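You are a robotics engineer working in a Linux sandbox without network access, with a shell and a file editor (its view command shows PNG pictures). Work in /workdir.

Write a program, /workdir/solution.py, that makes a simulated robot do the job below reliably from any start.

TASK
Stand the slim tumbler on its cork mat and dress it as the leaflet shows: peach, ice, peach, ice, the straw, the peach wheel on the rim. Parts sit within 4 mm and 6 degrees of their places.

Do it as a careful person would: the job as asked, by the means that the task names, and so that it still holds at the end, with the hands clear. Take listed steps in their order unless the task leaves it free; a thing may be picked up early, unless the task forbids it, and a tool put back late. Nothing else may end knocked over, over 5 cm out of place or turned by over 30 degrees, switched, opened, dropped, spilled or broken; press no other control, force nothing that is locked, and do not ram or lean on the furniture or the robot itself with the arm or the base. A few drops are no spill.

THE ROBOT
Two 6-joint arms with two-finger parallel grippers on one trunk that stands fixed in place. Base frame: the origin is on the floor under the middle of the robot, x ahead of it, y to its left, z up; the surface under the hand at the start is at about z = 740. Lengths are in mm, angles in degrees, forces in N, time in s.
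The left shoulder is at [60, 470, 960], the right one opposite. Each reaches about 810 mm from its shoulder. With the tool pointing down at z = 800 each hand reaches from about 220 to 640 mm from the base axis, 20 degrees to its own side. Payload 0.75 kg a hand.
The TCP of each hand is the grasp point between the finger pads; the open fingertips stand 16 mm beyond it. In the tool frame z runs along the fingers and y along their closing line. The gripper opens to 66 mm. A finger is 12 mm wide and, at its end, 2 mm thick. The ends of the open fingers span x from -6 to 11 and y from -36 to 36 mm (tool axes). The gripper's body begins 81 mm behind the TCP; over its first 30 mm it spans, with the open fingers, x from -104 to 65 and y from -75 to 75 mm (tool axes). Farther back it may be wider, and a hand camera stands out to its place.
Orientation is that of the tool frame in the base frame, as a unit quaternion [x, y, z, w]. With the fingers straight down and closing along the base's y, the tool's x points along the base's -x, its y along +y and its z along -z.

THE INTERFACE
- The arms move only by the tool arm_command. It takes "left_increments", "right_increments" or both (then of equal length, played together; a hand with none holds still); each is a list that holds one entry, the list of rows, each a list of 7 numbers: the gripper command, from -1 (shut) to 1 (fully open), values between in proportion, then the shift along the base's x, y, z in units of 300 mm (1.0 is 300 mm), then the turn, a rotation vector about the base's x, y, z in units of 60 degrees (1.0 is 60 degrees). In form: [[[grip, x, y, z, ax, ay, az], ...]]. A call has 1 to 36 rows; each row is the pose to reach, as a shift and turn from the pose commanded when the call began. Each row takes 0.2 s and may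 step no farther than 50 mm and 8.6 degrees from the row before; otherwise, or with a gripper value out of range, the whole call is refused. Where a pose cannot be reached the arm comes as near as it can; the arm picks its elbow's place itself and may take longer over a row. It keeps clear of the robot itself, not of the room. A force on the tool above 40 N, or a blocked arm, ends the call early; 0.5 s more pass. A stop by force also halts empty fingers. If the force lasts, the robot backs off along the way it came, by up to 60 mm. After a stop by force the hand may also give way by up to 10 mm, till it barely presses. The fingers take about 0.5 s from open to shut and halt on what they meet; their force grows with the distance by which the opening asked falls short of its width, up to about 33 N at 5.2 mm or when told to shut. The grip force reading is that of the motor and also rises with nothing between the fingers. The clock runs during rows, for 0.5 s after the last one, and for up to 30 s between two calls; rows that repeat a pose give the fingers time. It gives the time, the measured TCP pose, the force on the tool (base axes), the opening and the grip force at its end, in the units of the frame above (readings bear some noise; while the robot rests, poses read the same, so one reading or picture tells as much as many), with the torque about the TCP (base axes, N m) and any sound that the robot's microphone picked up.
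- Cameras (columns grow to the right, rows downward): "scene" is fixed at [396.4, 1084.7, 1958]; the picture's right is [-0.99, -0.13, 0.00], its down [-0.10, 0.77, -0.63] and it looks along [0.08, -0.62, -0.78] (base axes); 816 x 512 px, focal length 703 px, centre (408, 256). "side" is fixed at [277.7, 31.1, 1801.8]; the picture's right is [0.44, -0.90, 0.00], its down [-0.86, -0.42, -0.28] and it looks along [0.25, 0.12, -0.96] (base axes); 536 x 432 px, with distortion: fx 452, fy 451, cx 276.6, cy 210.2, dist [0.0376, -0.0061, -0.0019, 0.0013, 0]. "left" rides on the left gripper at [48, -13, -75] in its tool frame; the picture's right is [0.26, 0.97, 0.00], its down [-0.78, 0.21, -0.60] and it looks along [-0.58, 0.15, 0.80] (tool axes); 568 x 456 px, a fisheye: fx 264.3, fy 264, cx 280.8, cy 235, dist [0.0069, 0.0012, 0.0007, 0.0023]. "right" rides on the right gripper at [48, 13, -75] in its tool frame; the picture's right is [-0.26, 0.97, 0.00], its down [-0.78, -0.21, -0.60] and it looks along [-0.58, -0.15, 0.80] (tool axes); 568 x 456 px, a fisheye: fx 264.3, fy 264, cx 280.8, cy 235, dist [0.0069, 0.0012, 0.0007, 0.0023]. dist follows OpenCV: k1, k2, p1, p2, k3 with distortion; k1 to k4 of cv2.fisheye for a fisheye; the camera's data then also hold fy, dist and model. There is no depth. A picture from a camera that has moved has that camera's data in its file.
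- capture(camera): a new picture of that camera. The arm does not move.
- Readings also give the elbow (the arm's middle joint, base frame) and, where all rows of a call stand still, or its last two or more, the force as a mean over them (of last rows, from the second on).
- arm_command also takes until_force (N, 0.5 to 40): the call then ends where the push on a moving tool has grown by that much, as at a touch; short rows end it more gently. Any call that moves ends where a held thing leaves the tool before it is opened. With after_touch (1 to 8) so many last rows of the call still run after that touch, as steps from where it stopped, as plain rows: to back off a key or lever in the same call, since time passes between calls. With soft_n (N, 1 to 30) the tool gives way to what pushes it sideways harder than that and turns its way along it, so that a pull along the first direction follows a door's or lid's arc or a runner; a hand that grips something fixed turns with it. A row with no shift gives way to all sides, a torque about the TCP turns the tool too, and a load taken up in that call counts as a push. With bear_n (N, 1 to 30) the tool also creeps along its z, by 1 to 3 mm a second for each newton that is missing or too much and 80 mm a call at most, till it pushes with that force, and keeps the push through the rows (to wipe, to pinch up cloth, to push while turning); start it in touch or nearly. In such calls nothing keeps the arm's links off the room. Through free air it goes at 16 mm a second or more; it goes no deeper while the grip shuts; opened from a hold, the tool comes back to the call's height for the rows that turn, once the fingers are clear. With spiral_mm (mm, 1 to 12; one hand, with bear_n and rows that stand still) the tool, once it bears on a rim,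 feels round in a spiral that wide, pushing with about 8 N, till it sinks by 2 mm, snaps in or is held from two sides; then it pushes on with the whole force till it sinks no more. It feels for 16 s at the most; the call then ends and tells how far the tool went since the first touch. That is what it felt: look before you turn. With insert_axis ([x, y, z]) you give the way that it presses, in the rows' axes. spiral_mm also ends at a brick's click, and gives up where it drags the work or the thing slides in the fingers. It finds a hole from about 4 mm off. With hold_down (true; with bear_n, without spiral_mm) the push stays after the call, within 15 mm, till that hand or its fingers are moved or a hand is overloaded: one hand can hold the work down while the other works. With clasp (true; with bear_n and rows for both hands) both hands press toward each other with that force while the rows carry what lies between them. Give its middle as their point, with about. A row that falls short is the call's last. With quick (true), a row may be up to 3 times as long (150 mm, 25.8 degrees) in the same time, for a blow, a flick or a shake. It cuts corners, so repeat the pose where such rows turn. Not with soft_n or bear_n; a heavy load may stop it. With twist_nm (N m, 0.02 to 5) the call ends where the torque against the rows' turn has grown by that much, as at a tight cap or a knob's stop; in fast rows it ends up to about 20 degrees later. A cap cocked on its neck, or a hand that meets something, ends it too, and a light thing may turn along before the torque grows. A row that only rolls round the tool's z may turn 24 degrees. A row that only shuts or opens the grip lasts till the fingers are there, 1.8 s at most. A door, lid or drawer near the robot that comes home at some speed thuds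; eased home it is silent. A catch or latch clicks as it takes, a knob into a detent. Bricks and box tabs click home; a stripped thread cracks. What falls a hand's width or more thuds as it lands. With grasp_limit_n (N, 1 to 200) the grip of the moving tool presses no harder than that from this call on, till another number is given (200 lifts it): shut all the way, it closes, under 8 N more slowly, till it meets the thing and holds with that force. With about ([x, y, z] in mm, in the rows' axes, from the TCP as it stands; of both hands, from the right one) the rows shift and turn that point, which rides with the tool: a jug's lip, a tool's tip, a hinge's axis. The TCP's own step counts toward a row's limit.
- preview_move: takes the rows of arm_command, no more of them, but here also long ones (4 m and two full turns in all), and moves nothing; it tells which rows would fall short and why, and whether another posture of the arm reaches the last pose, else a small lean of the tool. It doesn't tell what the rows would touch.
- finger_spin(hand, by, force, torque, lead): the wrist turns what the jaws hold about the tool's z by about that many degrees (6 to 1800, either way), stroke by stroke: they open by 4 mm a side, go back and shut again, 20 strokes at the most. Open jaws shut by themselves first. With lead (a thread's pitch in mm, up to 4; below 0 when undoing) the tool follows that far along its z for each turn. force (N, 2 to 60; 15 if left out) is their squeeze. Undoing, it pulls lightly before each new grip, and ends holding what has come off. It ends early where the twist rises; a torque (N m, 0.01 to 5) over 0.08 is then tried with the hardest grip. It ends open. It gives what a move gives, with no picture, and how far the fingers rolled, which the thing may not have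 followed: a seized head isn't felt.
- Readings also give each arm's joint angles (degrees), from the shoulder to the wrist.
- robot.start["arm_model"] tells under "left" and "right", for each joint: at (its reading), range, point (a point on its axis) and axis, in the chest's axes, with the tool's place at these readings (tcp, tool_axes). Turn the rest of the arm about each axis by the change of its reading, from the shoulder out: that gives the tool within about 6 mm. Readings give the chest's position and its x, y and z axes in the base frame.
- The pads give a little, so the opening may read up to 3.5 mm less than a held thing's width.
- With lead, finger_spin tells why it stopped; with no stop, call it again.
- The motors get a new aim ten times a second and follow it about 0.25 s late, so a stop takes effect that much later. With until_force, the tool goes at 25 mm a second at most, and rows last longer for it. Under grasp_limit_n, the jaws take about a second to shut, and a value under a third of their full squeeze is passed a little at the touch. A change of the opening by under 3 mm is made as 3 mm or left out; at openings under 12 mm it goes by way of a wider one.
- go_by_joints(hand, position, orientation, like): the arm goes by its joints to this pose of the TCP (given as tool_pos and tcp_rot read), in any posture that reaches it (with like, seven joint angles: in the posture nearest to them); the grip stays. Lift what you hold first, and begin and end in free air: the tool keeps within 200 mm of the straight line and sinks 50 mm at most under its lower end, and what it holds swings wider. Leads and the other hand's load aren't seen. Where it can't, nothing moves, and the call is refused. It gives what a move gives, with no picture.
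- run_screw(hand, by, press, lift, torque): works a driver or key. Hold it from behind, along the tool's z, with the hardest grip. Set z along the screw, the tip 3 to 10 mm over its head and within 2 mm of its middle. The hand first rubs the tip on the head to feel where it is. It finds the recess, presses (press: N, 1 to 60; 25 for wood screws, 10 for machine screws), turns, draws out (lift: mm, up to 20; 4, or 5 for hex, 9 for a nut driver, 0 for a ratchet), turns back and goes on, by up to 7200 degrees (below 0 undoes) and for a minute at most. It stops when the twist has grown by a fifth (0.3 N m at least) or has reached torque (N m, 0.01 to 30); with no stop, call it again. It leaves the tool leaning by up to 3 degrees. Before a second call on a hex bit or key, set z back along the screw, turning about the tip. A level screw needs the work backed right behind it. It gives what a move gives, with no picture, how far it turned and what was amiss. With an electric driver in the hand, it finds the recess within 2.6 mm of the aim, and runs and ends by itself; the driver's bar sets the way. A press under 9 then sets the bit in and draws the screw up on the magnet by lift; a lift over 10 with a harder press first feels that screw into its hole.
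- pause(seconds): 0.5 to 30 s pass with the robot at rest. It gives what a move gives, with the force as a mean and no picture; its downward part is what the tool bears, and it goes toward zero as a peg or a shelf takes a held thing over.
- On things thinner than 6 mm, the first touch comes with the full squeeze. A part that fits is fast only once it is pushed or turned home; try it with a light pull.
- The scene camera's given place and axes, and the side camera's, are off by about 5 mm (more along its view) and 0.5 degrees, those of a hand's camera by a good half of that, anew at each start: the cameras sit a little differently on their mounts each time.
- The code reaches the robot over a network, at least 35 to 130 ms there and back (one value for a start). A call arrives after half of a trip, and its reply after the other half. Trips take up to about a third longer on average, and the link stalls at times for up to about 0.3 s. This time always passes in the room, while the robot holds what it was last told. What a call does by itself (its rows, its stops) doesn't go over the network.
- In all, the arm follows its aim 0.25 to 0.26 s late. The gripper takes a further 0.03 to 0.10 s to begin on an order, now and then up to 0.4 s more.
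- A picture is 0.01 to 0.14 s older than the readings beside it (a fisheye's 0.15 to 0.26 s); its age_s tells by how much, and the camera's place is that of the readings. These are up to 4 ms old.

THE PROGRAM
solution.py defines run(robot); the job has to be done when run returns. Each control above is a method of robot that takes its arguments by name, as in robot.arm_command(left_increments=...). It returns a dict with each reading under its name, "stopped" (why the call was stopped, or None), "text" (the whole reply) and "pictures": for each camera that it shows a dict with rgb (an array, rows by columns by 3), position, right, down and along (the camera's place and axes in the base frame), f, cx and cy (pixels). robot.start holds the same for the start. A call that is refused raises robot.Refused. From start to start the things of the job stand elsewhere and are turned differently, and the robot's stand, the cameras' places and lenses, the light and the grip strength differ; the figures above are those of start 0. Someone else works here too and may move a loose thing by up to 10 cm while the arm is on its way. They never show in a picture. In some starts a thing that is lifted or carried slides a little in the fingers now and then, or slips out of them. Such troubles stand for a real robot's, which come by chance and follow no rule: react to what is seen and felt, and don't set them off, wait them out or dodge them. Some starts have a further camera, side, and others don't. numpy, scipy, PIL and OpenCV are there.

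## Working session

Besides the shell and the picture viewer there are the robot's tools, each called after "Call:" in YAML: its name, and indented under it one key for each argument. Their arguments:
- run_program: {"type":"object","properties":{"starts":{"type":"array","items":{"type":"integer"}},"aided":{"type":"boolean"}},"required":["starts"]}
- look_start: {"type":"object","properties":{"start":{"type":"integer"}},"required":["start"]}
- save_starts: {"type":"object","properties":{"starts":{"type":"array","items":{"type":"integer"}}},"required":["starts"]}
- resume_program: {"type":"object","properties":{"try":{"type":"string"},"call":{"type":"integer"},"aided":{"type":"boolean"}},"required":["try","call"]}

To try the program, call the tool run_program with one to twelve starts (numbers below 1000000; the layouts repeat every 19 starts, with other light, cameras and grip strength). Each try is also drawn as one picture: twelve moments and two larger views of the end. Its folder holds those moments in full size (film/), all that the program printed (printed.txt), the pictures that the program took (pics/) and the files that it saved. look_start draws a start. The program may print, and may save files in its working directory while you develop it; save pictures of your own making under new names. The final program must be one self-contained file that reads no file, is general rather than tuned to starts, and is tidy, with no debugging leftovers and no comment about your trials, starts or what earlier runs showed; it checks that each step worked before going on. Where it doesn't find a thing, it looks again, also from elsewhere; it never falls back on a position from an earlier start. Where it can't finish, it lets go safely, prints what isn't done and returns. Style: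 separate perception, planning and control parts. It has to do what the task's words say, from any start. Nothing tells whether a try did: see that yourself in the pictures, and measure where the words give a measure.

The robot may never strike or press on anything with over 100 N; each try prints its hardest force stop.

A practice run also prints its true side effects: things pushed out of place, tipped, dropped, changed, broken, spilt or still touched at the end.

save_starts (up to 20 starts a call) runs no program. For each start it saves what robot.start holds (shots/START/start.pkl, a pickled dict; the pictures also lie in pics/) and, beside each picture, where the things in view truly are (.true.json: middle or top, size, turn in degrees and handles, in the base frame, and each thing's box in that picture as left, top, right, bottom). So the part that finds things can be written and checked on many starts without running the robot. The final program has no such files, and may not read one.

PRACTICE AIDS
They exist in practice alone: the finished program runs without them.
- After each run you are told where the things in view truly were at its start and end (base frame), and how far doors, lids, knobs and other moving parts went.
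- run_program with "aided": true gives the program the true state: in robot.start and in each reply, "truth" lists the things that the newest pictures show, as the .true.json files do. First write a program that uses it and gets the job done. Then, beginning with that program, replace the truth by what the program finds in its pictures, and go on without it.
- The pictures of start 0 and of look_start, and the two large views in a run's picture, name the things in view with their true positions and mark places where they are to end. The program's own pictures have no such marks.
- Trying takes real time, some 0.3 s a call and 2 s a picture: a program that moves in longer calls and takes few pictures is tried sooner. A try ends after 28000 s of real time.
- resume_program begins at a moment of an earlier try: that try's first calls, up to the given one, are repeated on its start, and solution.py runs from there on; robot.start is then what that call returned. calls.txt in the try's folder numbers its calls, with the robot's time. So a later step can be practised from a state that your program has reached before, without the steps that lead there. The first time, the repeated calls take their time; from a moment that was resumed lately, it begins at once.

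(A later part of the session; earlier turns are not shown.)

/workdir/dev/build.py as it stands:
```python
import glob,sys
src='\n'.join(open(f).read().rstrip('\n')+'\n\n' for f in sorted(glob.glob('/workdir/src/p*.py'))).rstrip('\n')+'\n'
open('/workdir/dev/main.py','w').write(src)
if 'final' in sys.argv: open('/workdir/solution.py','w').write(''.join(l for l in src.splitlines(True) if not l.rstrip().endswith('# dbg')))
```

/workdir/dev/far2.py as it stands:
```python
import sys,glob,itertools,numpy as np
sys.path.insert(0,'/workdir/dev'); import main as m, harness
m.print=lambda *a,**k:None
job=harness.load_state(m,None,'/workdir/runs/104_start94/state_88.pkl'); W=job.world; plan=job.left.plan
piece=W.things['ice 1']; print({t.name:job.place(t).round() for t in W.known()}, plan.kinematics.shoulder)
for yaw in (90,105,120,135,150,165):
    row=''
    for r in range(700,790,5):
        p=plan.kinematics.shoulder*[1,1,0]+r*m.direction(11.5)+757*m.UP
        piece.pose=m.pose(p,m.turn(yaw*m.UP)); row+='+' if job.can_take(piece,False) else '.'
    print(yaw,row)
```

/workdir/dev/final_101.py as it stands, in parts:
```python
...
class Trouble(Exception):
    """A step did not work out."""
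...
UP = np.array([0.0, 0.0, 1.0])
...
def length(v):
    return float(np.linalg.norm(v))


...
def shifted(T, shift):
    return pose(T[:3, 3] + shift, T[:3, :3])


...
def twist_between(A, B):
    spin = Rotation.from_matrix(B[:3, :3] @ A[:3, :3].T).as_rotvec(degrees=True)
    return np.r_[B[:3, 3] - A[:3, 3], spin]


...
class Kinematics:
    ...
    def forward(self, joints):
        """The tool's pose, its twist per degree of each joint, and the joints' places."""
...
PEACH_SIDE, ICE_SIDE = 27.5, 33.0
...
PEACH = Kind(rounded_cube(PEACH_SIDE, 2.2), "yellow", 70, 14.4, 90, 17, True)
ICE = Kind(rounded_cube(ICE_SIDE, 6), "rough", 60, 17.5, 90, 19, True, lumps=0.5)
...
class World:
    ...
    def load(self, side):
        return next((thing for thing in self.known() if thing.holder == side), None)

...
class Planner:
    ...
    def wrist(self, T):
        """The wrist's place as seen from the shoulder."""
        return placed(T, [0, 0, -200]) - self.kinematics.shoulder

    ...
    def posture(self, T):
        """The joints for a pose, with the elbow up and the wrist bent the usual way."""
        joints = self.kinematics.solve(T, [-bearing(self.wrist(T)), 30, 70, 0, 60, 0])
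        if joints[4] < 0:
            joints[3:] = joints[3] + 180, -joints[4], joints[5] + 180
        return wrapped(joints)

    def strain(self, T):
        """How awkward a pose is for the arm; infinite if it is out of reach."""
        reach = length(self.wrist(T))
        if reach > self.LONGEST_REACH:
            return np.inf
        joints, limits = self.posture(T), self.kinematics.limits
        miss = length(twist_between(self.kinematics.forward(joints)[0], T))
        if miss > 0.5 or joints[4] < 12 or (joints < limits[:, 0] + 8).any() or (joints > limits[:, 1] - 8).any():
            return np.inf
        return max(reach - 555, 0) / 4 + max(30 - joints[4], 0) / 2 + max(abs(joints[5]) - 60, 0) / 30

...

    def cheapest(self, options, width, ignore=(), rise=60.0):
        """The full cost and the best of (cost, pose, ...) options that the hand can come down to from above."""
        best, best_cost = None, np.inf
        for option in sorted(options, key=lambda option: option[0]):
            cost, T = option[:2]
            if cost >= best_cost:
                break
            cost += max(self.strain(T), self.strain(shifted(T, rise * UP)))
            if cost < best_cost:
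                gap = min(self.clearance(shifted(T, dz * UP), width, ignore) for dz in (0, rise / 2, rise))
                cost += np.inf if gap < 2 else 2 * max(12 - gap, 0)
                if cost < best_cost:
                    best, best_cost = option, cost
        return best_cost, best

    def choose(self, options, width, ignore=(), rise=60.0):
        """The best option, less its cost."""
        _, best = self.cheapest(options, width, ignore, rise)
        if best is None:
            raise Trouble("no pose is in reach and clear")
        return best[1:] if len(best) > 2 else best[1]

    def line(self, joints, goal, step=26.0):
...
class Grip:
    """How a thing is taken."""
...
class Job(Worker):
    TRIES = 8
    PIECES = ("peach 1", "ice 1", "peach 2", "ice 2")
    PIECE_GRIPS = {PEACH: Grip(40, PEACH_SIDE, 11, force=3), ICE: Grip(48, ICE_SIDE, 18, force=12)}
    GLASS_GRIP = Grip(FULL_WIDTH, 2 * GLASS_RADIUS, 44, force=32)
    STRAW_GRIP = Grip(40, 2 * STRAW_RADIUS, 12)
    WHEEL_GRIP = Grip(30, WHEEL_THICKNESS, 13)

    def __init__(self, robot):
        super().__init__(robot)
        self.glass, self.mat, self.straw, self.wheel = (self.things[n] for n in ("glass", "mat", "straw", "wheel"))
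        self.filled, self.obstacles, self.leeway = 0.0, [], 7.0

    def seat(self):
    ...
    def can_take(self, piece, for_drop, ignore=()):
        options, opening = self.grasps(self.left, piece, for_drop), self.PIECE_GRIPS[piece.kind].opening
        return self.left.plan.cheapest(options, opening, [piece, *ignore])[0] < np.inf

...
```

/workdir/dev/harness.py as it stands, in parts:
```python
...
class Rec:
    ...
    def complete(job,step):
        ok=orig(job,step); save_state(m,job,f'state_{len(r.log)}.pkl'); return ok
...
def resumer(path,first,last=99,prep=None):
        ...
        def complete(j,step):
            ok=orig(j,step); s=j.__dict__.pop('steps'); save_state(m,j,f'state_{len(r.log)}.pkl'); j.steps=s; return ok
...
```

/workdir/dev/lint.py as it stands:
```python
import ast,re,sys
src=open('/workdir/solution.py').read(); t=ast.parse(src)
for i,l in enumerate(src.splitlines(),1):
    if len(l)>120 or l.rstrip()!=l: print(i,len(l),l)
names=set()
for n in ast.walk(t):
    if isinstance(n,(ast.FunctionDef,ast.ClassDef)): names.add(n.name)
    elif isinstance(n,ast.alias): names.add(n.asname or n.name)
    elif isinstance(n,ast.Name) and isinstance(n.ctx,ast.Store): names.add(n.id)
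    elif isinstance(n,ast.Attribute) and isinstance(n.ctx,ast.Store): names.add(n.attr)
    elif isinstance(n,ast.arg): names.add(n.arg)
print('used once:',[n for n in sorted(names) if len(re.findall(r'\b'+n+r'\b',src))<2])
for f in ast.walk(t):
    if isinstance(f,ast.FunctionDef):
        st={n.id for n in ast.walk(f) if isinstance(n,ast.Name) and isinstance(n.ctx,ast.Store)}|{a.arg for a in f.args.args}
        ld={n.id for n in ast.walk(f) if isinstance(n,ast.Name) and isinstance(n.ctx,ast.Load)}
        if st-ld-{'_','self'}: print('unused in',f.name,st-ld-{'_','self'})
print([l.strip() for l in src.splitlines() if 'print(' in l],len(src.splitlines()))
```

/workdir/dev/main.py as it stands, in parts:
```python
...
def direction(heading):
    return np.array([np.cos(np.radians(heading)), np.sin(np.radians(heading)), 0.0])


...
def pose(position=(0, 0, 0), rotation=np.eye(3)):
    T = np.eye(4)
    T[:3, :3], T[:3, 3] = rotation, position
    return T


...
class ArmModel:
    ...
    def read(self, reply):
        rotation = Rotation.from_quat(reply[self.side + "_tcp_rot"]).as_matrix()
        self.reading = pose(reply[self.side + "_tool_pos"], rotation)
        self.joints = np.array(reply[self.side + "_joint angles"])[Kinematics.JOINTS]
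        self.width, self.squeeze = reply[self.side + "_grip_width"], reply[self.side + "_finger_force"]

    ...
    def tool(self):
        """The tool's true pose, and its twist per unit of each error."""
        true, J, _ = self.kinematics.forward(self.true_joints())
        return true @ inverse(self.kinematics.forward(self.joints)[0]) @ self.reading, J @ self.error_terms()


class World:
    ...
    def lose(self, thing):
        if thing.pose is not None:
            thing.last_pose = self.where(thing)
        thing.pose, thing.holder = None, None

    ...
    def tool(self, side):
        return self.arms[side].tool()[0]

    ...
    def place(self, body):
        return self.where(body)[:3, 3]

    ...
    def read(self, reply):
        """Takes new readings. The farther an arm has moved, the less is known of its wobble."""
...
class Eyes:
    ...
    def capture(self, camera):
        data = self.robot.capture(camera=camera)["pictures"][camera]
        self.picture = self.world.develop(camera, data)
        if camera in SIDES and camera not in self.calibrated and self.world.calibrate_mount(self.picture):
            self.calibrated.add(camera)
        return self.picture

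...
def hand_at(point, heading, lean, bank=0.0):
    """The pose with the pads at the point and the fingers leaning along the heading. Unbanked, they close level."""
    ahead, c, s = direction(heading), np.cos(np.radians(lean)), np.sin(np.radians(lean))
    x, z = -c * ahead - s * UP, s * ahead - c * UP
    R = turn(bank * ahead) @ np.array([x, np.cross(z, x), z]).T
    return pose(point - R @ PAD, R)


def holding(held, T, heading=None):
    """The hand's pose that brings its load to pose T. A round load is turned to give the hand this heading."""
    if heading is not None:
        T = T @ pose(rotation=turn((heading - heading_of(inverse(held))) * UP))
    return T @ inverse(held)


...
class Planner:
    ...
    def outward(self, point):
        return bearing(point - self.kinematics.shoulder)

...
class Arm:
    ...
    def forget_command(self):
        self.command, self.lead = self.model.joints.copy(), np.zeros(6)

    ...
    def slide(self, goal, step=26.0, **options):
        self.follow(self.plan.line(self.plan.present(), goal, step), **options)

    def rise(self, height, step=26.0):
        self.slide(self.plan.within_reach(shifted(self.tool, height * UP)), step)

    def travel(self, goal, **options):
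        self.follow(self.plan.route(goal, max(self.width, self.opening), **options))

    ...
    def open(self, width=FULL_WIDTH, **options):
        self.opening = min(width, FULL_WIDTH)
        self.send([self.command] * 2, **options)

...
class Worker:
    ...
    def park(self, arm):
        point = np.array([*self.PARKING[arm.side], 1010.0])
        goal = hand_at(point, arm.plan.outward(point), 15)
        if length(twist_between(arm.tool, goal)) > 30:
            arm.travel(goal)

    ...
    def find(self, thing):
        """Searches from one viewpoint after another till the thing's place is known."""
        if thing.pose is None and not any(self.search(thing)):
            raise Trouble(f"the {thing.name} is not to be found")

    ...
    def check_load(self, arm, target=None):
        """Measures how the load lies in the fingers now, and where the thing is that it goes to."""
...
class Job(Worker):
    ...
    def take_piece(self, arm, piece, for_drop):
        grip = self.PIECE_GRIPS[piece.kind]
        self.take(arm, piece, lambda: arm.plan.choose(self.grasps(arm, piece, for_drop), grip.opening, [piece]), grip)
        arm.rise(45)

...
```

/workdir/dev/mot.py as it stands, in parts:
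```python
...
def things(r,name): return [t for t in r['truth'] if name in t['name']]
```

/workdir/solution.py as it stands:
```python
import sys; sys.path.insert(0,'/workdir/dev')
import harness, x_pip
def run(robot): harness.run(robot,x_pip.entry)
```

```bash
cd /workdir; cp dev/final_101.py solution.py; cat > dev/e110.py <<'EOF'
import sys; sys.path.insert(0,'dev'); from ed import *
sub(p4,'''    def strain(self, T):
        """How awkward a pose is for the arm; infinite if it is out of reach."""
        reach = length(self.wrist(T))
        if reach > self.LONGEST_REACH:
            return np.inf
        joints, limits = self.posture(T), self.kinematics.limits
        miss = length(twist_between(self.kinematics.forward(joints)[0], T))
        if miss > 0.5 or joints[4] < 12 or (joints < limits[:, 0] + 8).any() or (joints > limits[:, 1] - 8).any():
            return np.inf
''','''    def strain(self, T, stretch=False):
        """How awkward a pose is for the arm; infinite if it is out of reach. A stretch lowers the shoulder fully."""
        reach = length(self.wrist(T))
        if reach > self.LONGEST_REACH:
            return np.inf
        joints, (least, most) = self.posture(T), (self.kinematics.limits + [8, -8]).T
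        most[1] += 8 * stretch
        miss = length(twist_between(self.kinematics.forward(joints)[0], T))
        if miss > 0.5 or joints[4] < 12 or (joints < least).any() or (joints > most).any():
            return np.inf
''')
sub(p4,'def cheapest(self, options, width, ignore=(), rise=60.0):','def cheapest(self, options, width, ignore=(), rise=60.0, stretch=False):')
sub(p4,'cost += max(self.strain(T), self.strain(shifted(T, rise * UP)))','cost += max(self.strain(T, stretch), self.strain(shifted(T, rise * UP), stretch))')
sub(p4,'''        """The best option, less its cost."""
        _, best = self.cheapest(options, width, ignore, rise)
        if best is None:
            raise Trouble("no pose is in reach and clear")
        return best[1:] if len(best) > 2 else best[1]
''','''        """The best option, less its cost. The arm stretches only if it has to."""
        for stretch in (False, True):
            _, best = self.cheapest(options, width, ignore, rise, stretch)
            if best is not None:
                return best[1:] if len(best) > 2 else best[1]
        raise Trouble("no pose is in reach and clear")
''')
sub(p6,'''        return self.left.plan.cheapest(options, opening, [piece, *ignore])[0] < np.inf''','''        return self.left.plan.cheapest(options, opening, [piece, *ignore], stretch=not for_drop)[0] < np.inf''')
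sub(p6,'''    PIECE_GRIPS = {PEACH: Grip(40, PEACH_SIDE, 11, force=3), ICE: Grip(48, ICE_SIDE, 18, force=12)}
''','''    PIECE_GRIPS = {PEACH: Grip(40, PEACH_SIDE, 11, force=3),
                   ICE: Grip(48, ICE_SIDE, 18, force=5)}    # squeezed hard, ice shoots away when it slips
''')
EOF
python dev/e110.py && python dev/build.py && python dev/far2.py; cat dev/res.sh; grep -n "def true_joints" -A8 src/*.py
```

```text
{'mat': array([580., 239., 752.]), 'glass': array([579., 239., 906.]), 'board': array([433.,  80., 750.]), 'pan': array([567., 615., 752.]), 'stand': array([ 491., -109.,  764.]), 'peach 2': array([405., 134., 765.]), 'wheel': array([435.,  29., 786.])} [ 60.1 470.  960. ]
90 +++++++++.........
105 +++++++++.........
120 +++++++++.........
135 +++++++++.........
150 +++++++++.........
165 +++++++++.........
#!/bin/bash
# res.sh RUNFOLDER CALL FIRST [LAST]
cat > /workdir/solution.py <<F
import sys; sys.path.insert(0,'/workdir/dev')
import harness
def run(robot): harness.run(robot,harness.resumer('/workdir/runs/$1/state_$2.pkl',$3,${4:-99}))
F
src/p2_perception.py:361:    def true_joints(self):
src/p2_perception.py-362-        return self.joints + self.error_terms() @ self.errors
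src/p2_perception.py-363-
src/p2_perception.py-364-    def tool(self):
src/p2_perception.py-365-        """The tool's true pose, and its twist per unit of each error."""
src/p2_perception.py-366-        true, J, _ = self.kinematics.forward(self.true_joints())
src/p2_perception.py-367-        return true @ inverse(self.kinematics.forward(self.joints)[0]) @ self.reading, J @ self.error_terms()
src/p2_perception.py-368-
src/p2_perception.py-369-
```

```bash
cd /workdir; cat > solution.py <<'EOF'
import sys; sys.path.insert(0,'/workdir/dev')
import harness
def prep(m,job):
    job.world.read(job.robot.start)
    for a in job.arms.values(): a.forget_command()
    job.left.opening=0.; job.left.open()
    ice=job.things['ice 1']; job.world.lose(ice); ice.last_pose=m.pose(job.left.tool[:3,3])
def run(robot): harness.run(robot,harness.resumer('/workdir/runs/104_start94/state_88.pkl',3,6,prep))
EOF
```

```text
(no output)
```

Call:
resume_program:
  try: "101_start94"
  call: 143
  aided: true

```text
start 94: the program ran to its end; ended at 305 s after 91 calls; force stops 0; side effects: none; picture: runs/111_start94/film.png
truly, at the start (base frame, mm): rimmed cork mat middle [580.0, 237.0, 745.0], turned -85.0 degrees; slim sugared tumbler middle [715.0, 357.0, 820.0], turned -101.0 degrees; peach piece middle [406.0, 132.0, 764.0], turned -76.0 degrees; ice block middle [571.0, 638.0, 760.0], turned -93.0 degrees; peach piece middle [458.0, 89.0, 764.0], turned -96.0 degrees; ice block middle [560.0, 580.0, 760.0], turned -107.0 degrees; peach wheel middle [435.0, 28.0, 786.0], turned -88.0 degrees; striped straw middle [494.0, -111.0, 841.0], turned -79.0 degrees; garnish board middle [434.0, 78.0, 761.0], turned -88.0 degrees; wooden straw stand middle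 [491.0, -110.0, 765.0], turned -79.0 degrees
truly, at the end (base frame, mm): rimmed cork mat middle [581.0, 237.0, 745.0], turned -85.0 degrees; slim sugared tumbler middle [580.0, 238.0, 825.0], turned -115.0 degrees; peach piece middle [575.0, 238.0, 831.0], turned 163.0 degrees; ice block middle [574.0, 240.0, 861.0], turned -108.0 degrees; ice block middle [587.0, 239.0, 803.0], turned -169.0 degrees; peach wheel middle [435.0, 28.0, 786.0], turned -88.0 degrees; striped straw middle [494.0, -111.0, 841.0], turned -79.0 degrees; peach cube middle [349.0, -549.0, 753.0], turned -105.0 degrees; cocktail cherry middle [396.0, -561.0, 753.0], turned -78.0 degrees; steel ice pan middle [568.0, 610.0, 746.0], turned -101.0 degrees; wooden straw stand middle [491.0, -110.0, 765.0], turned -79.0 degrees; square fruit dish middle [366.0, -579.0, 746.0], turned -105.0 degrees; peach cube middle [383.0, -609.0, 753.0], turned -87.0 degrees
calls 91 pics 23 cpu 6
```

```bash
cd /workdir; cp dev/final_101.py solution.py; cat runs/111_start94/dbg.txt | cut -c1-140; cd dev; python - <<'EOF'
import pickle
st,log=pickle.load(open('../runs/111_start94/log.pkl','rb'))
print(st['t'],st['stopped'],st['left_tool_pos'],st['left_grip_width'])
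for k,(n,kw,r) in enumerate(log[:40]):
    if n=='capture': print(k+1,[t['centre'] for t in r['truth'] if t['name']=='ice block'])
EOF
```

```text
[3] in glass ice 1 0.49 (array([   2.3,    1.4, -101. ]), 5)
[17] took peach 2 off [-1.1  0.1 -0.3] width 27.6
[40] released peach 2 36.5 36.4
[43] in glass peach 2 0.66 (array([ -4.2,   1.2, -70.6]), -16)
[59] took ice 2 off [ 0.8 -0.3 -0. ] width 31.7
[84] released ice 2 42.0 41.9
[87] in glass ice 2 0.35 (array([ -4.9,   1.8, -40.6]), -12)
180.9 None [579.1, 239.0, 968.8] 29.9
3 [[571.0, 638.0, 760.0], [584.0, 240.0, 803.0]]
5 [[571.0, 638.0, 760.0], [584.0, 240.0, 803.0]]
7 [[571.0, 638.0, 760.0], [584.0, 240.0, 803.0]]
12 [[571.0, 638.0, 760.0], [584.0, 240.0, 803.0]]
15 [[571.0, 638.0, 760.0], [584.0, 240.0, 803.0]]
19 [[571.0, 638.0, 760.0], [584.0, 240.0, 803.0]]
21 [[571.0, 638.0, 760.0], [584.0, 240.0, 803.0]]
28 [[571.0, 638.0, 760.0], [584.0, 240.0, 803.0]]
33 [[571.0, 638.0, 760.0], [584.0, 240.0, 803.0]]
37 [[571.0, 638.0, 760.0], [584.0, 240.0, 803.0]]
```

```bash
cd /workdir; cat > dev/x_out.py <<'EOF'
"""pushes an ice block out to the edge of the reach, then runs the job's steps for the pieces"""
import harness, numpy as np
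def entry(r):
    import main as m
    job=m.Job(r); arm=job.left; job.complete(job.survey); job.complete(job.stand_glass)
    piece=job.things['ice 1']; job.find(piece); job.find(job.things['ice 2'])
    S=arm.plan.kinematics.shoulder*[1,1,0]; rng=np.random.default_rng(int(r.start['left_tool_pos'][0]*10))
    pan=arm.plan.outward(job.place(job.things['pan'])); b=pan+(20 if pan<3 else -22); R=rng.uniform(722,738)
    at=lambda d:S+d*m.direction(b)+757.5*m.UP
    job.take_piece(arm,piece,False); job.check_load(arm)
    T=m.holding(piece.pose,m.pose(at(600)),b+rng.uniform(-25,25)); arm.travel(m.shifted(T,20*m.UP)); arm.reach(T,6.); arm.open(); arm.rise(70)
    job.world.lose(piece)
    arm.opening=22; arm.travel(m.hand_at(at(570)+60*m.UP,b,20)); arm.slide(m.hand_at(at(570),b,20),10.)
    arm.slide(m.hand_at(at(640),b,32),4.); arm.slide(m.hand_at(at(R-20),b,46),4.); arm.slide(m.hand_at(at(690)+50*m.UP,b,40),10.); arm.open(); job.park(arm)
    I=np.array([t['centre'] for t in r.capture(camera='scene')['truth'] if t['name']=='ice block'])
    print('staged at',I.tolist(),np.linalg.norm((I-S)[:,:2],axis=1).round())
    piece.last_pose=m.pose(at(560)+200*m.UP)
    steps=job.steps; job.steps=lambda:steps()[2:6]; job.run()
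EOF
cat > solution.py <<'EOF'
import sys; sys.path.insert(0,'/workdir/dev')
import harness, x_out
def run(robot): harness.run(robot,x_out.entry)
EOF
```

```text
(no output)
```

Call:
run_program:
  starts: [18,4,0,7]
  aided: true

```text
start 18: the program ran to its end; ended at 421 s after 296 calls; force stops 0; side effects: none; picture: runs/112_start18/film.png
truly, at the start (base frame, mm): rimmed cork mat middle [580.0, 237.0, 745.0], turned -85.0 degrees; slim sugared tumbler middle [715.0, 357.0, 820.0], turned -101.0 degrees; peach piece middle [406.0, 132.0, 764.0], turned -76.0 degrees; ice block middle [571.0, 639.0, 760.0], turned -93.0 degrees; peach piece middle [458.0, 89.0, 764.0], turned -96.0 degrees; ice block middle [559.0, 580.0, 760.0], turned -107.0 degrees; peach wheel middle [435.0, 28.0, 786.0], turned -88.0 degrees; striped straw middle [494.0, -111.0, 841.0], turned -79.0 degrees; garnish board middle [434.0, 78.0, 761.0], turned -88.0 degrees; wooden straw stand middle [491.0, -110.0, 765.0], turned -79.0 degrees; steel ice pan middle [567.0, 610.0, 746.0], turned -101.0 degrees
truly, at the end (base frame, mm): rimmed cork mat middle [581.0, 237.0, 745.0], turned -85.0 degrees; slim sugared tumbler middle [579.0, 237.0, 825.0], turned -116.0 degrees; peach piece middle [573.0, 242.0, 831.0], turned -41.0 degrees; ice block middle [572.0, 239.0, 862.0], turned -116.0 degrees; peach piece middle [579.0, 235.0, 773.0], turned -22.0 degrees; ice block middle [586.0, 237.0, 803.0], turned 173.0 degrees; peach wheel middle [435.0, 28.0, 786.0], turned -88.0 degrees; striped straw middle [494.0, -111.0, 841.0], turned -79.0 degrees; peach cube middle [349.0, -548.0, 753.0], turned -105.0 degrees; cocktail cherry middle [396.0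, -561.0, 753.0], turned -78.0 degrees; steel ice pan middle [567.0, 610.0, 746.0], turned -101.0 degrees; wooden straw stand middle [491.0, -110.0, 765.0], turned -79.0 degrees; square fruit dish middle [366.0, -579.0, 746.0], turned -105.0 degrees; peach cube middle [384.0, -609.0, 753.0], turned -87.0 degrees
[40] Trying again, as the glass is not in the middle of its mat.
staged at [[571.0, 639.0, 760.0], [794.0, 389.0, 756.0]] [538. 738.]
calls 296 pics 82 cpu 26

start 4: the program ran to its end; ended at 122 s after 104 calls; force stops 1, the hardest at 40 N; side effects: pg ice1 is still touched; pg glass is still touched; picture: runs/112_start4/film.png
truly, at the start (base frame, mm): rimmed cork mat middle [574.0, 240.0, 745.0], turned -114.0 degrees; slim sugared tumbler middle [684.0, 384.0, 820.0], turned -123.0 degrees; peach piece middle [458.0, 144.0, 764.0], turned -99.0 degrees; ice block middle [592.0, 536.0, 760.0], turned -95.0 degrees; peach piece middle [489.0, 84.0, 764.0], turned -119.0 degrees; ice block middle [578.0, 479.0, 760.0], turned -109.0 degrees; peach wheel middle [444.0, 37.0, 786.0], turned -111.0 degrees; striped straw middle [574.0, -179.0, 841.0], turned -74.0 degrees; garnish board middle [462.0, 84.0, 761.0], turned -111.0 degrees; wooden straw stand middle [571.0, -178.0, 765.0], turned -74.0 degrees; steel ice pan middle [587.0, 508.0, 746.0], turned -103.0 degrees
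truly, at the end (base frame, mm): rimmed cork mat middle [574.0, 240.0, 745.0], turned -114.0 degrees; slim sugared tumbler middle [588.0, 241.0, 828.0], turned -137.0 degrees; peach piece middle [458.0, 144.0, 764.0], turned -99.0 degrees; ice block middle [592.0, 536.0, 760.0], turned -95.0 degrees; peach piece middle [489.0, 84.0, 764.0], turned -119.0 degrees; ice block middle [661.0, 293.0, 863.0], turned -179.0 degrees; peach wheel middle [444.0, 37.0, 786.0], turned -111.0 degrees; striped straw middle [574.0, -179.0, 841.0], turned -74.0 degrees; leaflet middle [872.0, 167.0, 873.0], turned -107.0 degrees; steel ice pan middle [587.0, 508.0, 746.0], turned -103.0 degrees; garnish board middle [462.0, 84.0, 761.0], turned -111.0 degrees; peach cube middle [349.0, -548.0, 753.0], turned -105.0 degrees; cocktail cherry middle [396.0, -561.0, 753.0], turned -78.0 degrees; wooden straw stand middle [571.0, -178.0, 765.0], turned -74.0 degrees; square fruit dish middle [366.0, -579.0, 746.0], turned -105.0 degrees; peach cube middle [384.0, -609.0, 753.0], turned -87.0 degrees
[44] Trying again, as the glass is not in the middle of its mat.
  STOP stopped in row 29 (left hand): the force on the tool passed its limit at 40 N (the readings are from after the stop); the commanded pose is now the measured one
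Traceback (most recent call last):
  File "/workdir/dev/x_out.py", line 11, in entry
    T=m.holding(piece.pose,m.pose(at(600)),b+rng.uniform(-25,25)); arm.travel(m.shifted(T,20*m.UP)); arm.reach(T,6.); arm.open(); arm.rise(70)
                                                                   ~~~~~~~~~~^^^^^^^^^^^^^^^^^^^^^^
  File "/workdir/dev/main.py", line 1302, in travel
    self.follow(self.plan.route(goal, max(self.width, self.opening), **options))
    ~~~~~~~~~~~^^^^^^^^^^^^^^^^^^^^^^^^^^^^^^^^^^^^^^^^^^^^^^^^^^^^^^^^^^^^^^^^^
  File "/workdir/dev/main.py", line 1293, in follow
    raise Trouble(f"the {self.side} arm was stopped: {stopped}")
main.Trouble: the left arm was stopped: stopped in row 29 (left hand): the force on the tool passed its limit at 40 N (the readings are from after the stop); the commanded pose is now the measured one
calls 104 pics 28 cpu 9

start 0: the program ran to its end; ended at 408 s after 310 calls; force stops 0; side effects: none; picture: runs/112_start0/film.png
truly, at the start (base frame, mm): rimmed cork mat middle [588.0, 239.0, 745.0], turned -75.0 degrees; slim sugared tumbler middle [538.0, 382.0, 820.0], turned -92.0 degrees; peach piece middle [418.0, 125.0, 764.0], turned -91.0 degrees; ice block middle [678.0, 501.0, 760.0], turned -112.0 degrees; peach piece middle [456.0, 69.0, 764.0], turned -111.0 degrees; ice block middle [647.0, 450.0, 760.0], turned -126.0 degrees; peach wheel middle [418.0, 17.0, 786.0], turned -103.0 degrees; striped straw middle [611.0, -86.0, 841.0], turned -90.0 degrees; garnish board middle [430.0, 65.0, 761.0], turned -103.0 degrees
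truly, at the end (base frame, mm): rimmed cork mat middle [588.0, 239.0, 745.0], turned -75.0 degrees; slim sugared tumbler middle [588.0, 238.0, 825.0], turned -105.0 degrees; peach piece middle [584.0, 234.0, 831.0], turned -113.0 degrees; ice block middle [584.0, 232.0, 863.0], turned -129.0 degrees; peach piece middle [591.0, 242.0, 773.0], turned 22.0 degrees; ice block middle [594.0, 239.0, 804.0], turned 179.0 degrees; peach wheel middle [418.0, 17.0, 786.0], turned -103.0 degrees; striped straw middle [611.0, -86.0, 841.0], turned -90.0 degrees; peach cube middle [349.0, -549.0, 753.0], turned -105.0 degrees; cocktail cherry middle [396.0, -561.0, 753.0], turned -78.0 degrees; square fruit dish middle [366.0, -579.0, 746.0], turned -105.0 degrees; peach cube middle [383.0, -609.0, 753.0], turned -87.0 degrees; steel ice pan middle [665.0, 475.0, 746.0], turned -120.0 degrees; wooden straw stand middle [609.0, -84.0, 765.0], turned -90.0 degrees
[41] Trying again, as the glass is not in the middle of its mat.
staged at [[678.0, 501.0, 760.0], [745.0, 730.0, 756.0]] [619. 733.]
calls 310 pics 82 cpu 27

start 7: the program ran to its end; ended at 525 s after 353 calls; force stops 0; side effects: none; picture: runs/112_start7/film.png
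truly, at the start (base frame, mm): rimmed cork mat middle [543.0, 218.0, 745.0], turned -120.0 degrees; slim sugared tumbler middle [612.0, 392.0, 820.0], turned -141.0 degrees; peach piece middle [388.0, 139.0, 764.0], turned -111.0 degrees; ice block middle [515.0, 537.0, 760.0], turned -92.0 degrees; peach piece middle [405.0, 74.0, 764.0], turned -131.0 degrees; ice block middle [504.0, 479.0, 760.0], turned -106.0 degrees; peach wheel middle [351.0, 37.0, 786.0], turned -123.0 degrees; striped straw middle [469.0, -64.0, 841.0], turned -137.0 degrees; garnish board middle [378.0, 79.0, 761.0], turned -123.0 degrees; wooden straw stand middle [469.0, -61.0, 765.0], turned -137.0 degrees; steel ice pan middle [512.0, 509.0, 746.0], turned -100.0 degrees
truly, at the end (base frame, mm): rimmed cork mat middle [543.0, 218.0, 745.0], turned -120.0 degrees; slim sugared tumbler middle [544.0, 217.0, 825.0], turned -161.0 degrees; peach piece middle [547.0, 225.0, 833.0], turned 168.0 degrees; ice block middle [537.0, 218.0, 863.0], turned -107.0 degrees; peach piece middle [542.0, 221.0, 773.0], turned -15.0 degrees; ice block middle [542.0, 212.0, 804.0], turned 54.0 degrees; peach wheel middle [351.0, 37.0, 786.0], turned -123.0 degrees; striped straw middle [469.0, -64.0, 841.0], turned -137.0 degrees; steel ice pan middle [512.0, 509.0, 746.0], turned -100.0 degrees; peach cube middle [349.0, -548.0, 753.0], turned -105.0 degrees; cocktail cherry middle [396.0, -561.0, 753.0], turned -78.0 degrees; square fruit dish middle [366.0, -579.0, 746.0], turned -105.0 degrees; peach cube middle [384.0, -609.0, 753.0], turned -87.0 degrees; wooden straw stand middle [469.0, -61.0, 765.0], turned -137.0 degrees
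staged at [[515.0, 537.0, 760.0], [764.0, 257.0, 756.0]] [460. 736.]
  STOP stopped in row 15 (left hand): the held thing left the tool; the commanded pose is now the measured one
[173] Trying again, as the left arm was stopped: stopped in row 15 (left hand): the held thing left the tool; the commanded pose is now the measured one.
calls 353 pics 100 cpu 42
```

```bash
cd /workdir; cp dev/final_101.py solution.py; cut -c1-120 runs/112_start7/dbg.txt | tail -22; cd dev; python ices2.py 112 | cut -c1-130; python - <<'EOF'
import pickle,numpy as np
st,log=pickle.load(open('../runs/112_start7/log.pkl','rb'))
for k,(n,kw,r) in enumerate(log[155:182],156):
    if n=='capture': print(k,[(t['centre'],t['tilt'],t['yaw']) for t in r['truth'] if t['name']=='ice block' and abs(t['centre'][1]-537)>5])
    else: print(k,len(kw['left_increments'][0]),r['left_tool_pos'],r['left_grip_width'],r['left_finger_force'],r['left_joint angles'])
EOF
```

```text
[19] took glass off [-0.7 -0.1 -0.9] width 57.1
[46] glass offset [ 1.1 -0.6  0.3]
[71] took ice 1 off [0.6 1.1 0.7] width 30.7
[104] took peach 1 off [-0.7  0.   0.1] width 27.3
[122] released peach 1 36.5 36.3
[125] in glass peach 1 0.72 (array([  -1.3,    5. , -131.5]), -16)
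[153] real? [756.  255.  757.5] 0.69 0.69
[170] took ice 1 off [ 1.1 -0.4  0.6] width 31.5
[173] Trying again, as the left arm was stopped: stopped in row 15 (left hand): the held thing left the tool; the comman
[203] real? [738.3 193.  757.5] 0.65 0.65
[221] took ice 1 off [-0.1 -0.2  0.3] width 31.9
[245] took ice 1 off [ 1.   0.3 -0.1] width 30.7
[264] released ice 1 42.0 41.8
[267] in glass ice 1 0.54 (array([  -1.6,    3.2, -100.8]), -17)
[278] took peach 2 off [-0.6  0.7  0.7] width 26.2
[299] released peach 2 36.5 36.1
[302] in glass peach 2 0.74 (array([  2.5,   4. , -70.1]), -31)
[322] took ice 2 off [-1.6 -0.3 -1.2] width 31.7
[346] released ice 2 42.0 41.8
[349] in glass ice 2 0.34 (array([ -5.7,   3.3, -38.7]), -14)
/112_start0 88 t7 rel-179 lean21 lim5 w[30.3]->[30.3] tilts[3] 
/112_start0 170 t7 rel-169 lean53 lim5 w[30.6]->[30.6] tilts[9] 
/112_start0 194 t7 rel-88 lean19 lim5 w[32.1]->[32.1] tilts[9, 8, 8, 8, 8] 
/112_start0 284 t7 rel87 lean24 lim5 w[31.8]->[31.8] tilts[9, 7, 7, 7, 7] 
112_start18 98 t7 rel-175 lean19 lim5 w[30.8]->[30.8] tilts[3] 
112_start18 180 t7 rel-166 lean49 lim5 w[31.0]->[31.0] tilts[1] 
112_start18 199 t7 rel-175 lean19 lim5 w[30.6]->[30.6] tilts[3, 3, 3, 3, 3] 
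112_start18 268 t7 rel92 lean20 lim5 w[31.9]->[31.9] tilts[9, 6, 6, 6, 6] 
/112_start4 100 t7 rel-176 lean19 lim5 w[]->[30.7] tilts[5] SLIP stopped in row 29 
/112_start7 70 t7 rel-172 lean16 lim5 w[30.7]->[30.7] tilts[4] 
/112_start7 169 t7 rel119 lean56 lim5 w[]->[31.5] tilts[8] SLIP stopped in row 15 
/112_start7 220 t7 rel-86 lean56 lim5 w[31.9]->[31.9] tilts[17] 
/112_start7 244 t7 rel-168 lean19 lim5 w[30.7]->[30.7] tilts[4, 4, 4, 3, 3] 
/112_start7 321 t7 rel96 lean15 lim5 w[31.7]->[31.7] tilts[9, 7, 6, 6, 6] 
156 5 [762.5, 275.4, 824.0] 48.1 0.0 [10.5, 62.6, 0.0, 48.8, 52.6, 23.4, -59.7]
157 [([764.0, 257.0, 756.0], 7, -152.0)]
158 4 [760.8, 276.9, 801.4] 48.1 0.0 [10.2, 65.1, 0.0, 48.2, 56.7, 23.4, -65.9]
159 2 [760.7, 276.5, 798.3] 48.1 0.1 [10.2, 65.5, 0.0, 48.0, 56.7, 23.4, -66.0]
160 [([764.0, 257.0, 756.0], 7, -152.0)]
161 4 [761.2, 275.9, 771.3] 48.1 0.1 [10.2, 69.5, 0.0, 45.0, 58.1, 23.4, -67.7]
162 2 [760.1, 276.5, 767.3] 48.1 0.1 [10.2, 69.6, 0.0, 45.7, 60.0, 22.8, -70.1]
163 2 [762.2, 279.5, 771.3] 48.1 0.0 [9.8, 69.5, 0.0, 45.3, 60.1, 23.3, -69.8]
164 2 [760.4, 277.3, 767.1] 48.1 0.1 [10.1, 69.6, 0.0, 45.8, 60.3, 22.6, -69.8]
165 2 [764.2, 276.5, 776.0] 48.1 0.0 [10.1, 69.4, 0.0, 44.6, 59.0, 23.1, -68.4]
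166 2 [757.0, 277.8, 762.7] 47.9 0.0 [10.1, 69.2, 0.0, 47.4, 62.6, 22.2, -71.8]
167 2 [761.5, 276.6, 771.4] 48.1 0.0 [10.1, 69.3, 0.0, 45.5, 59.5, 23.0, -69.4]
168 [([764.0, 257.0, 756.0], 7, -152.0)]
169 3 [761.5, 276.2, 771.8] 31.5 6.6 [10.1, 69.4, 0.0, 45.2, 59.4, 23.3, -69.7]
170 2 [761.5, 276.2, 771.7] 31.5 6.5 [10.1, 69.5, 0.0, 45.2, 59.4, 23.3, -69.7]
171 4 [761.3, 276.8, 815.3] 31.5 7.0 [10.1, 63.8, 0.0, 48.0, 54.1, 24.8, -63.9]
172 [([769.0, 254.0, 800.0], 8, -124.0)]
173 34 [697.0, 297.6, 890.3] 9.9 0.1 [13.7, 43.1, 0.0, 65.1, 9.1, 32.7, -6.2]
174 [([746.0, 196.0, 756.0], 7, 54.0)]
175 2 [697.8, 296.9, 891.3] 19.9 0.1 [13.7, 43.1, 0.0, 65.1, 9.3, 32.4, -6.6]
176 18 [437.7, 507.1, 902.0] 65.5 0.0 [-6.0, -2.0, 0.0, 129.6, 1.9, 24.8, 3.0]
177 [([746.0, 196.0, 756.0], 7, 54.0)]
178 13 [438.2, 462.0, 858.7] 65.5 0.0 [11.5, 7.2, 0.0, 128.9, -42.6, 29.8, 85.8]
179 [([746.0, 196.0, 756.0], 7, 54.0)]
180 21 [436.7, 566.1, 866.2] 65.5 0.1 [-24.5, 6.7, 0.0, 129.1, 48.2, 27.5, -81.7]
181 [([746.0, 196.0, 756.0], 7, 54.0)]
182 21 [657.7, 291.8, 940.0] 65.5 0.1 [15.5, 47.9, 0.0, 39.7, 3.4, 74.5, 1.0]
```

```bash
cd /workdir; python dev/build.py final && python dev/lint.py; awk 'length>120' solution.py | wc -l; diff dev/final_101.py solution.py; cp solution.py dev/final_113.py; mkdir -p dev/bak113; cp src/* dev/bak113/
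```

```text
used once: ['__post_init__']
['print("Not done: the straw does not stand upright.")', 'print("Not done: the glass is not in the middle of its mat.")', 'print(f"Trying again, as {trouble}.")', 'print("Not done:", ", ".join(title for title, _ in steps[index:]))'] 2068
0
1139,1140c1139,1140
<     def strain(self, T):
<         """How awkward a pose is for the arm; infinite if it is out of reach."""
---
>     def strain(self, T, stretch=False):
>         """How awkward a pose is for the arm; infinite if it is out of reach. A stretch lowers the shoulder fully."""
1144c1144,1145
<         joints, limits = self.posture(T), self.kinematics.limits
---
>         joints, (least, most) = self.posture(T), (self.kinematics.limits + [8, -8]).T
>         most[1] += 8 * stretch
1146c1147
<         if miss > 0.5 or joints[4] < 12 or (joints < limits[:, 0] + 8).any() or (joints > limits[:, 1] - 8).any():
---
>         if miss > 0.5 or joints[4] < 12 or (joints < least).any() or (joints > most).any():
1167c1168
<     def cheapest(self, options, width, ignore=(), rise=60.0):
---
>     def cheapest(self, options, width, ignore=(), rise=60.0, stretch=False):
1174c1175
<             cost += max(self.strain(T), self.strain(shifted(T, rise * UP)))
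---
>             cost += max(self.strain(T, stretch), self.strain(shifted(T, rise * UP), stretch))
1183,1187c1184,1189
<         """The best option, less its cost."""
<         _, best = self.cheapest(options, width, ignore, rise)
<         if best is None:
<             raise Trouble("no pose is in reach and clear")
<         return best[1:] if len(best) > 2 else best[1]
---
>         """The best option, less its cost. The arm stretches only if it has to."""
>         for stretch in (False, True):
>             _, best = self.cheapest(options, width, ignore, rise, stretch)
>             if best is not None:
>                 return best[1:] if len(best) > 2 else best[1]
>         raise Trouble("no pose is in reach and clear")
1585c1587,1588
<     PIECE_GRIPS = {PEACH: Grip(40, PEACH_SIDE, 11, force=3), ICE: Grip(48, ICE_SIDE, 18, force=12)}
---
>     PIECE_GRIPS = {PEACH: Grip(40, PEACH_SIDE, 11, force=3),
>                    ICE: Grip(48, ICE_SIDE, 18, force=5)}    # squeezed hard, ice shoots away when it slips
1705c1708
<         return self.left.plan.cheapest(options, opening, [piece, *ignore])[0] < np.inf
---
>         return self.left.plan.cheapest(options, opening, [piece, *ignore], stretch=not for_drop)[0] < np.inf
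```

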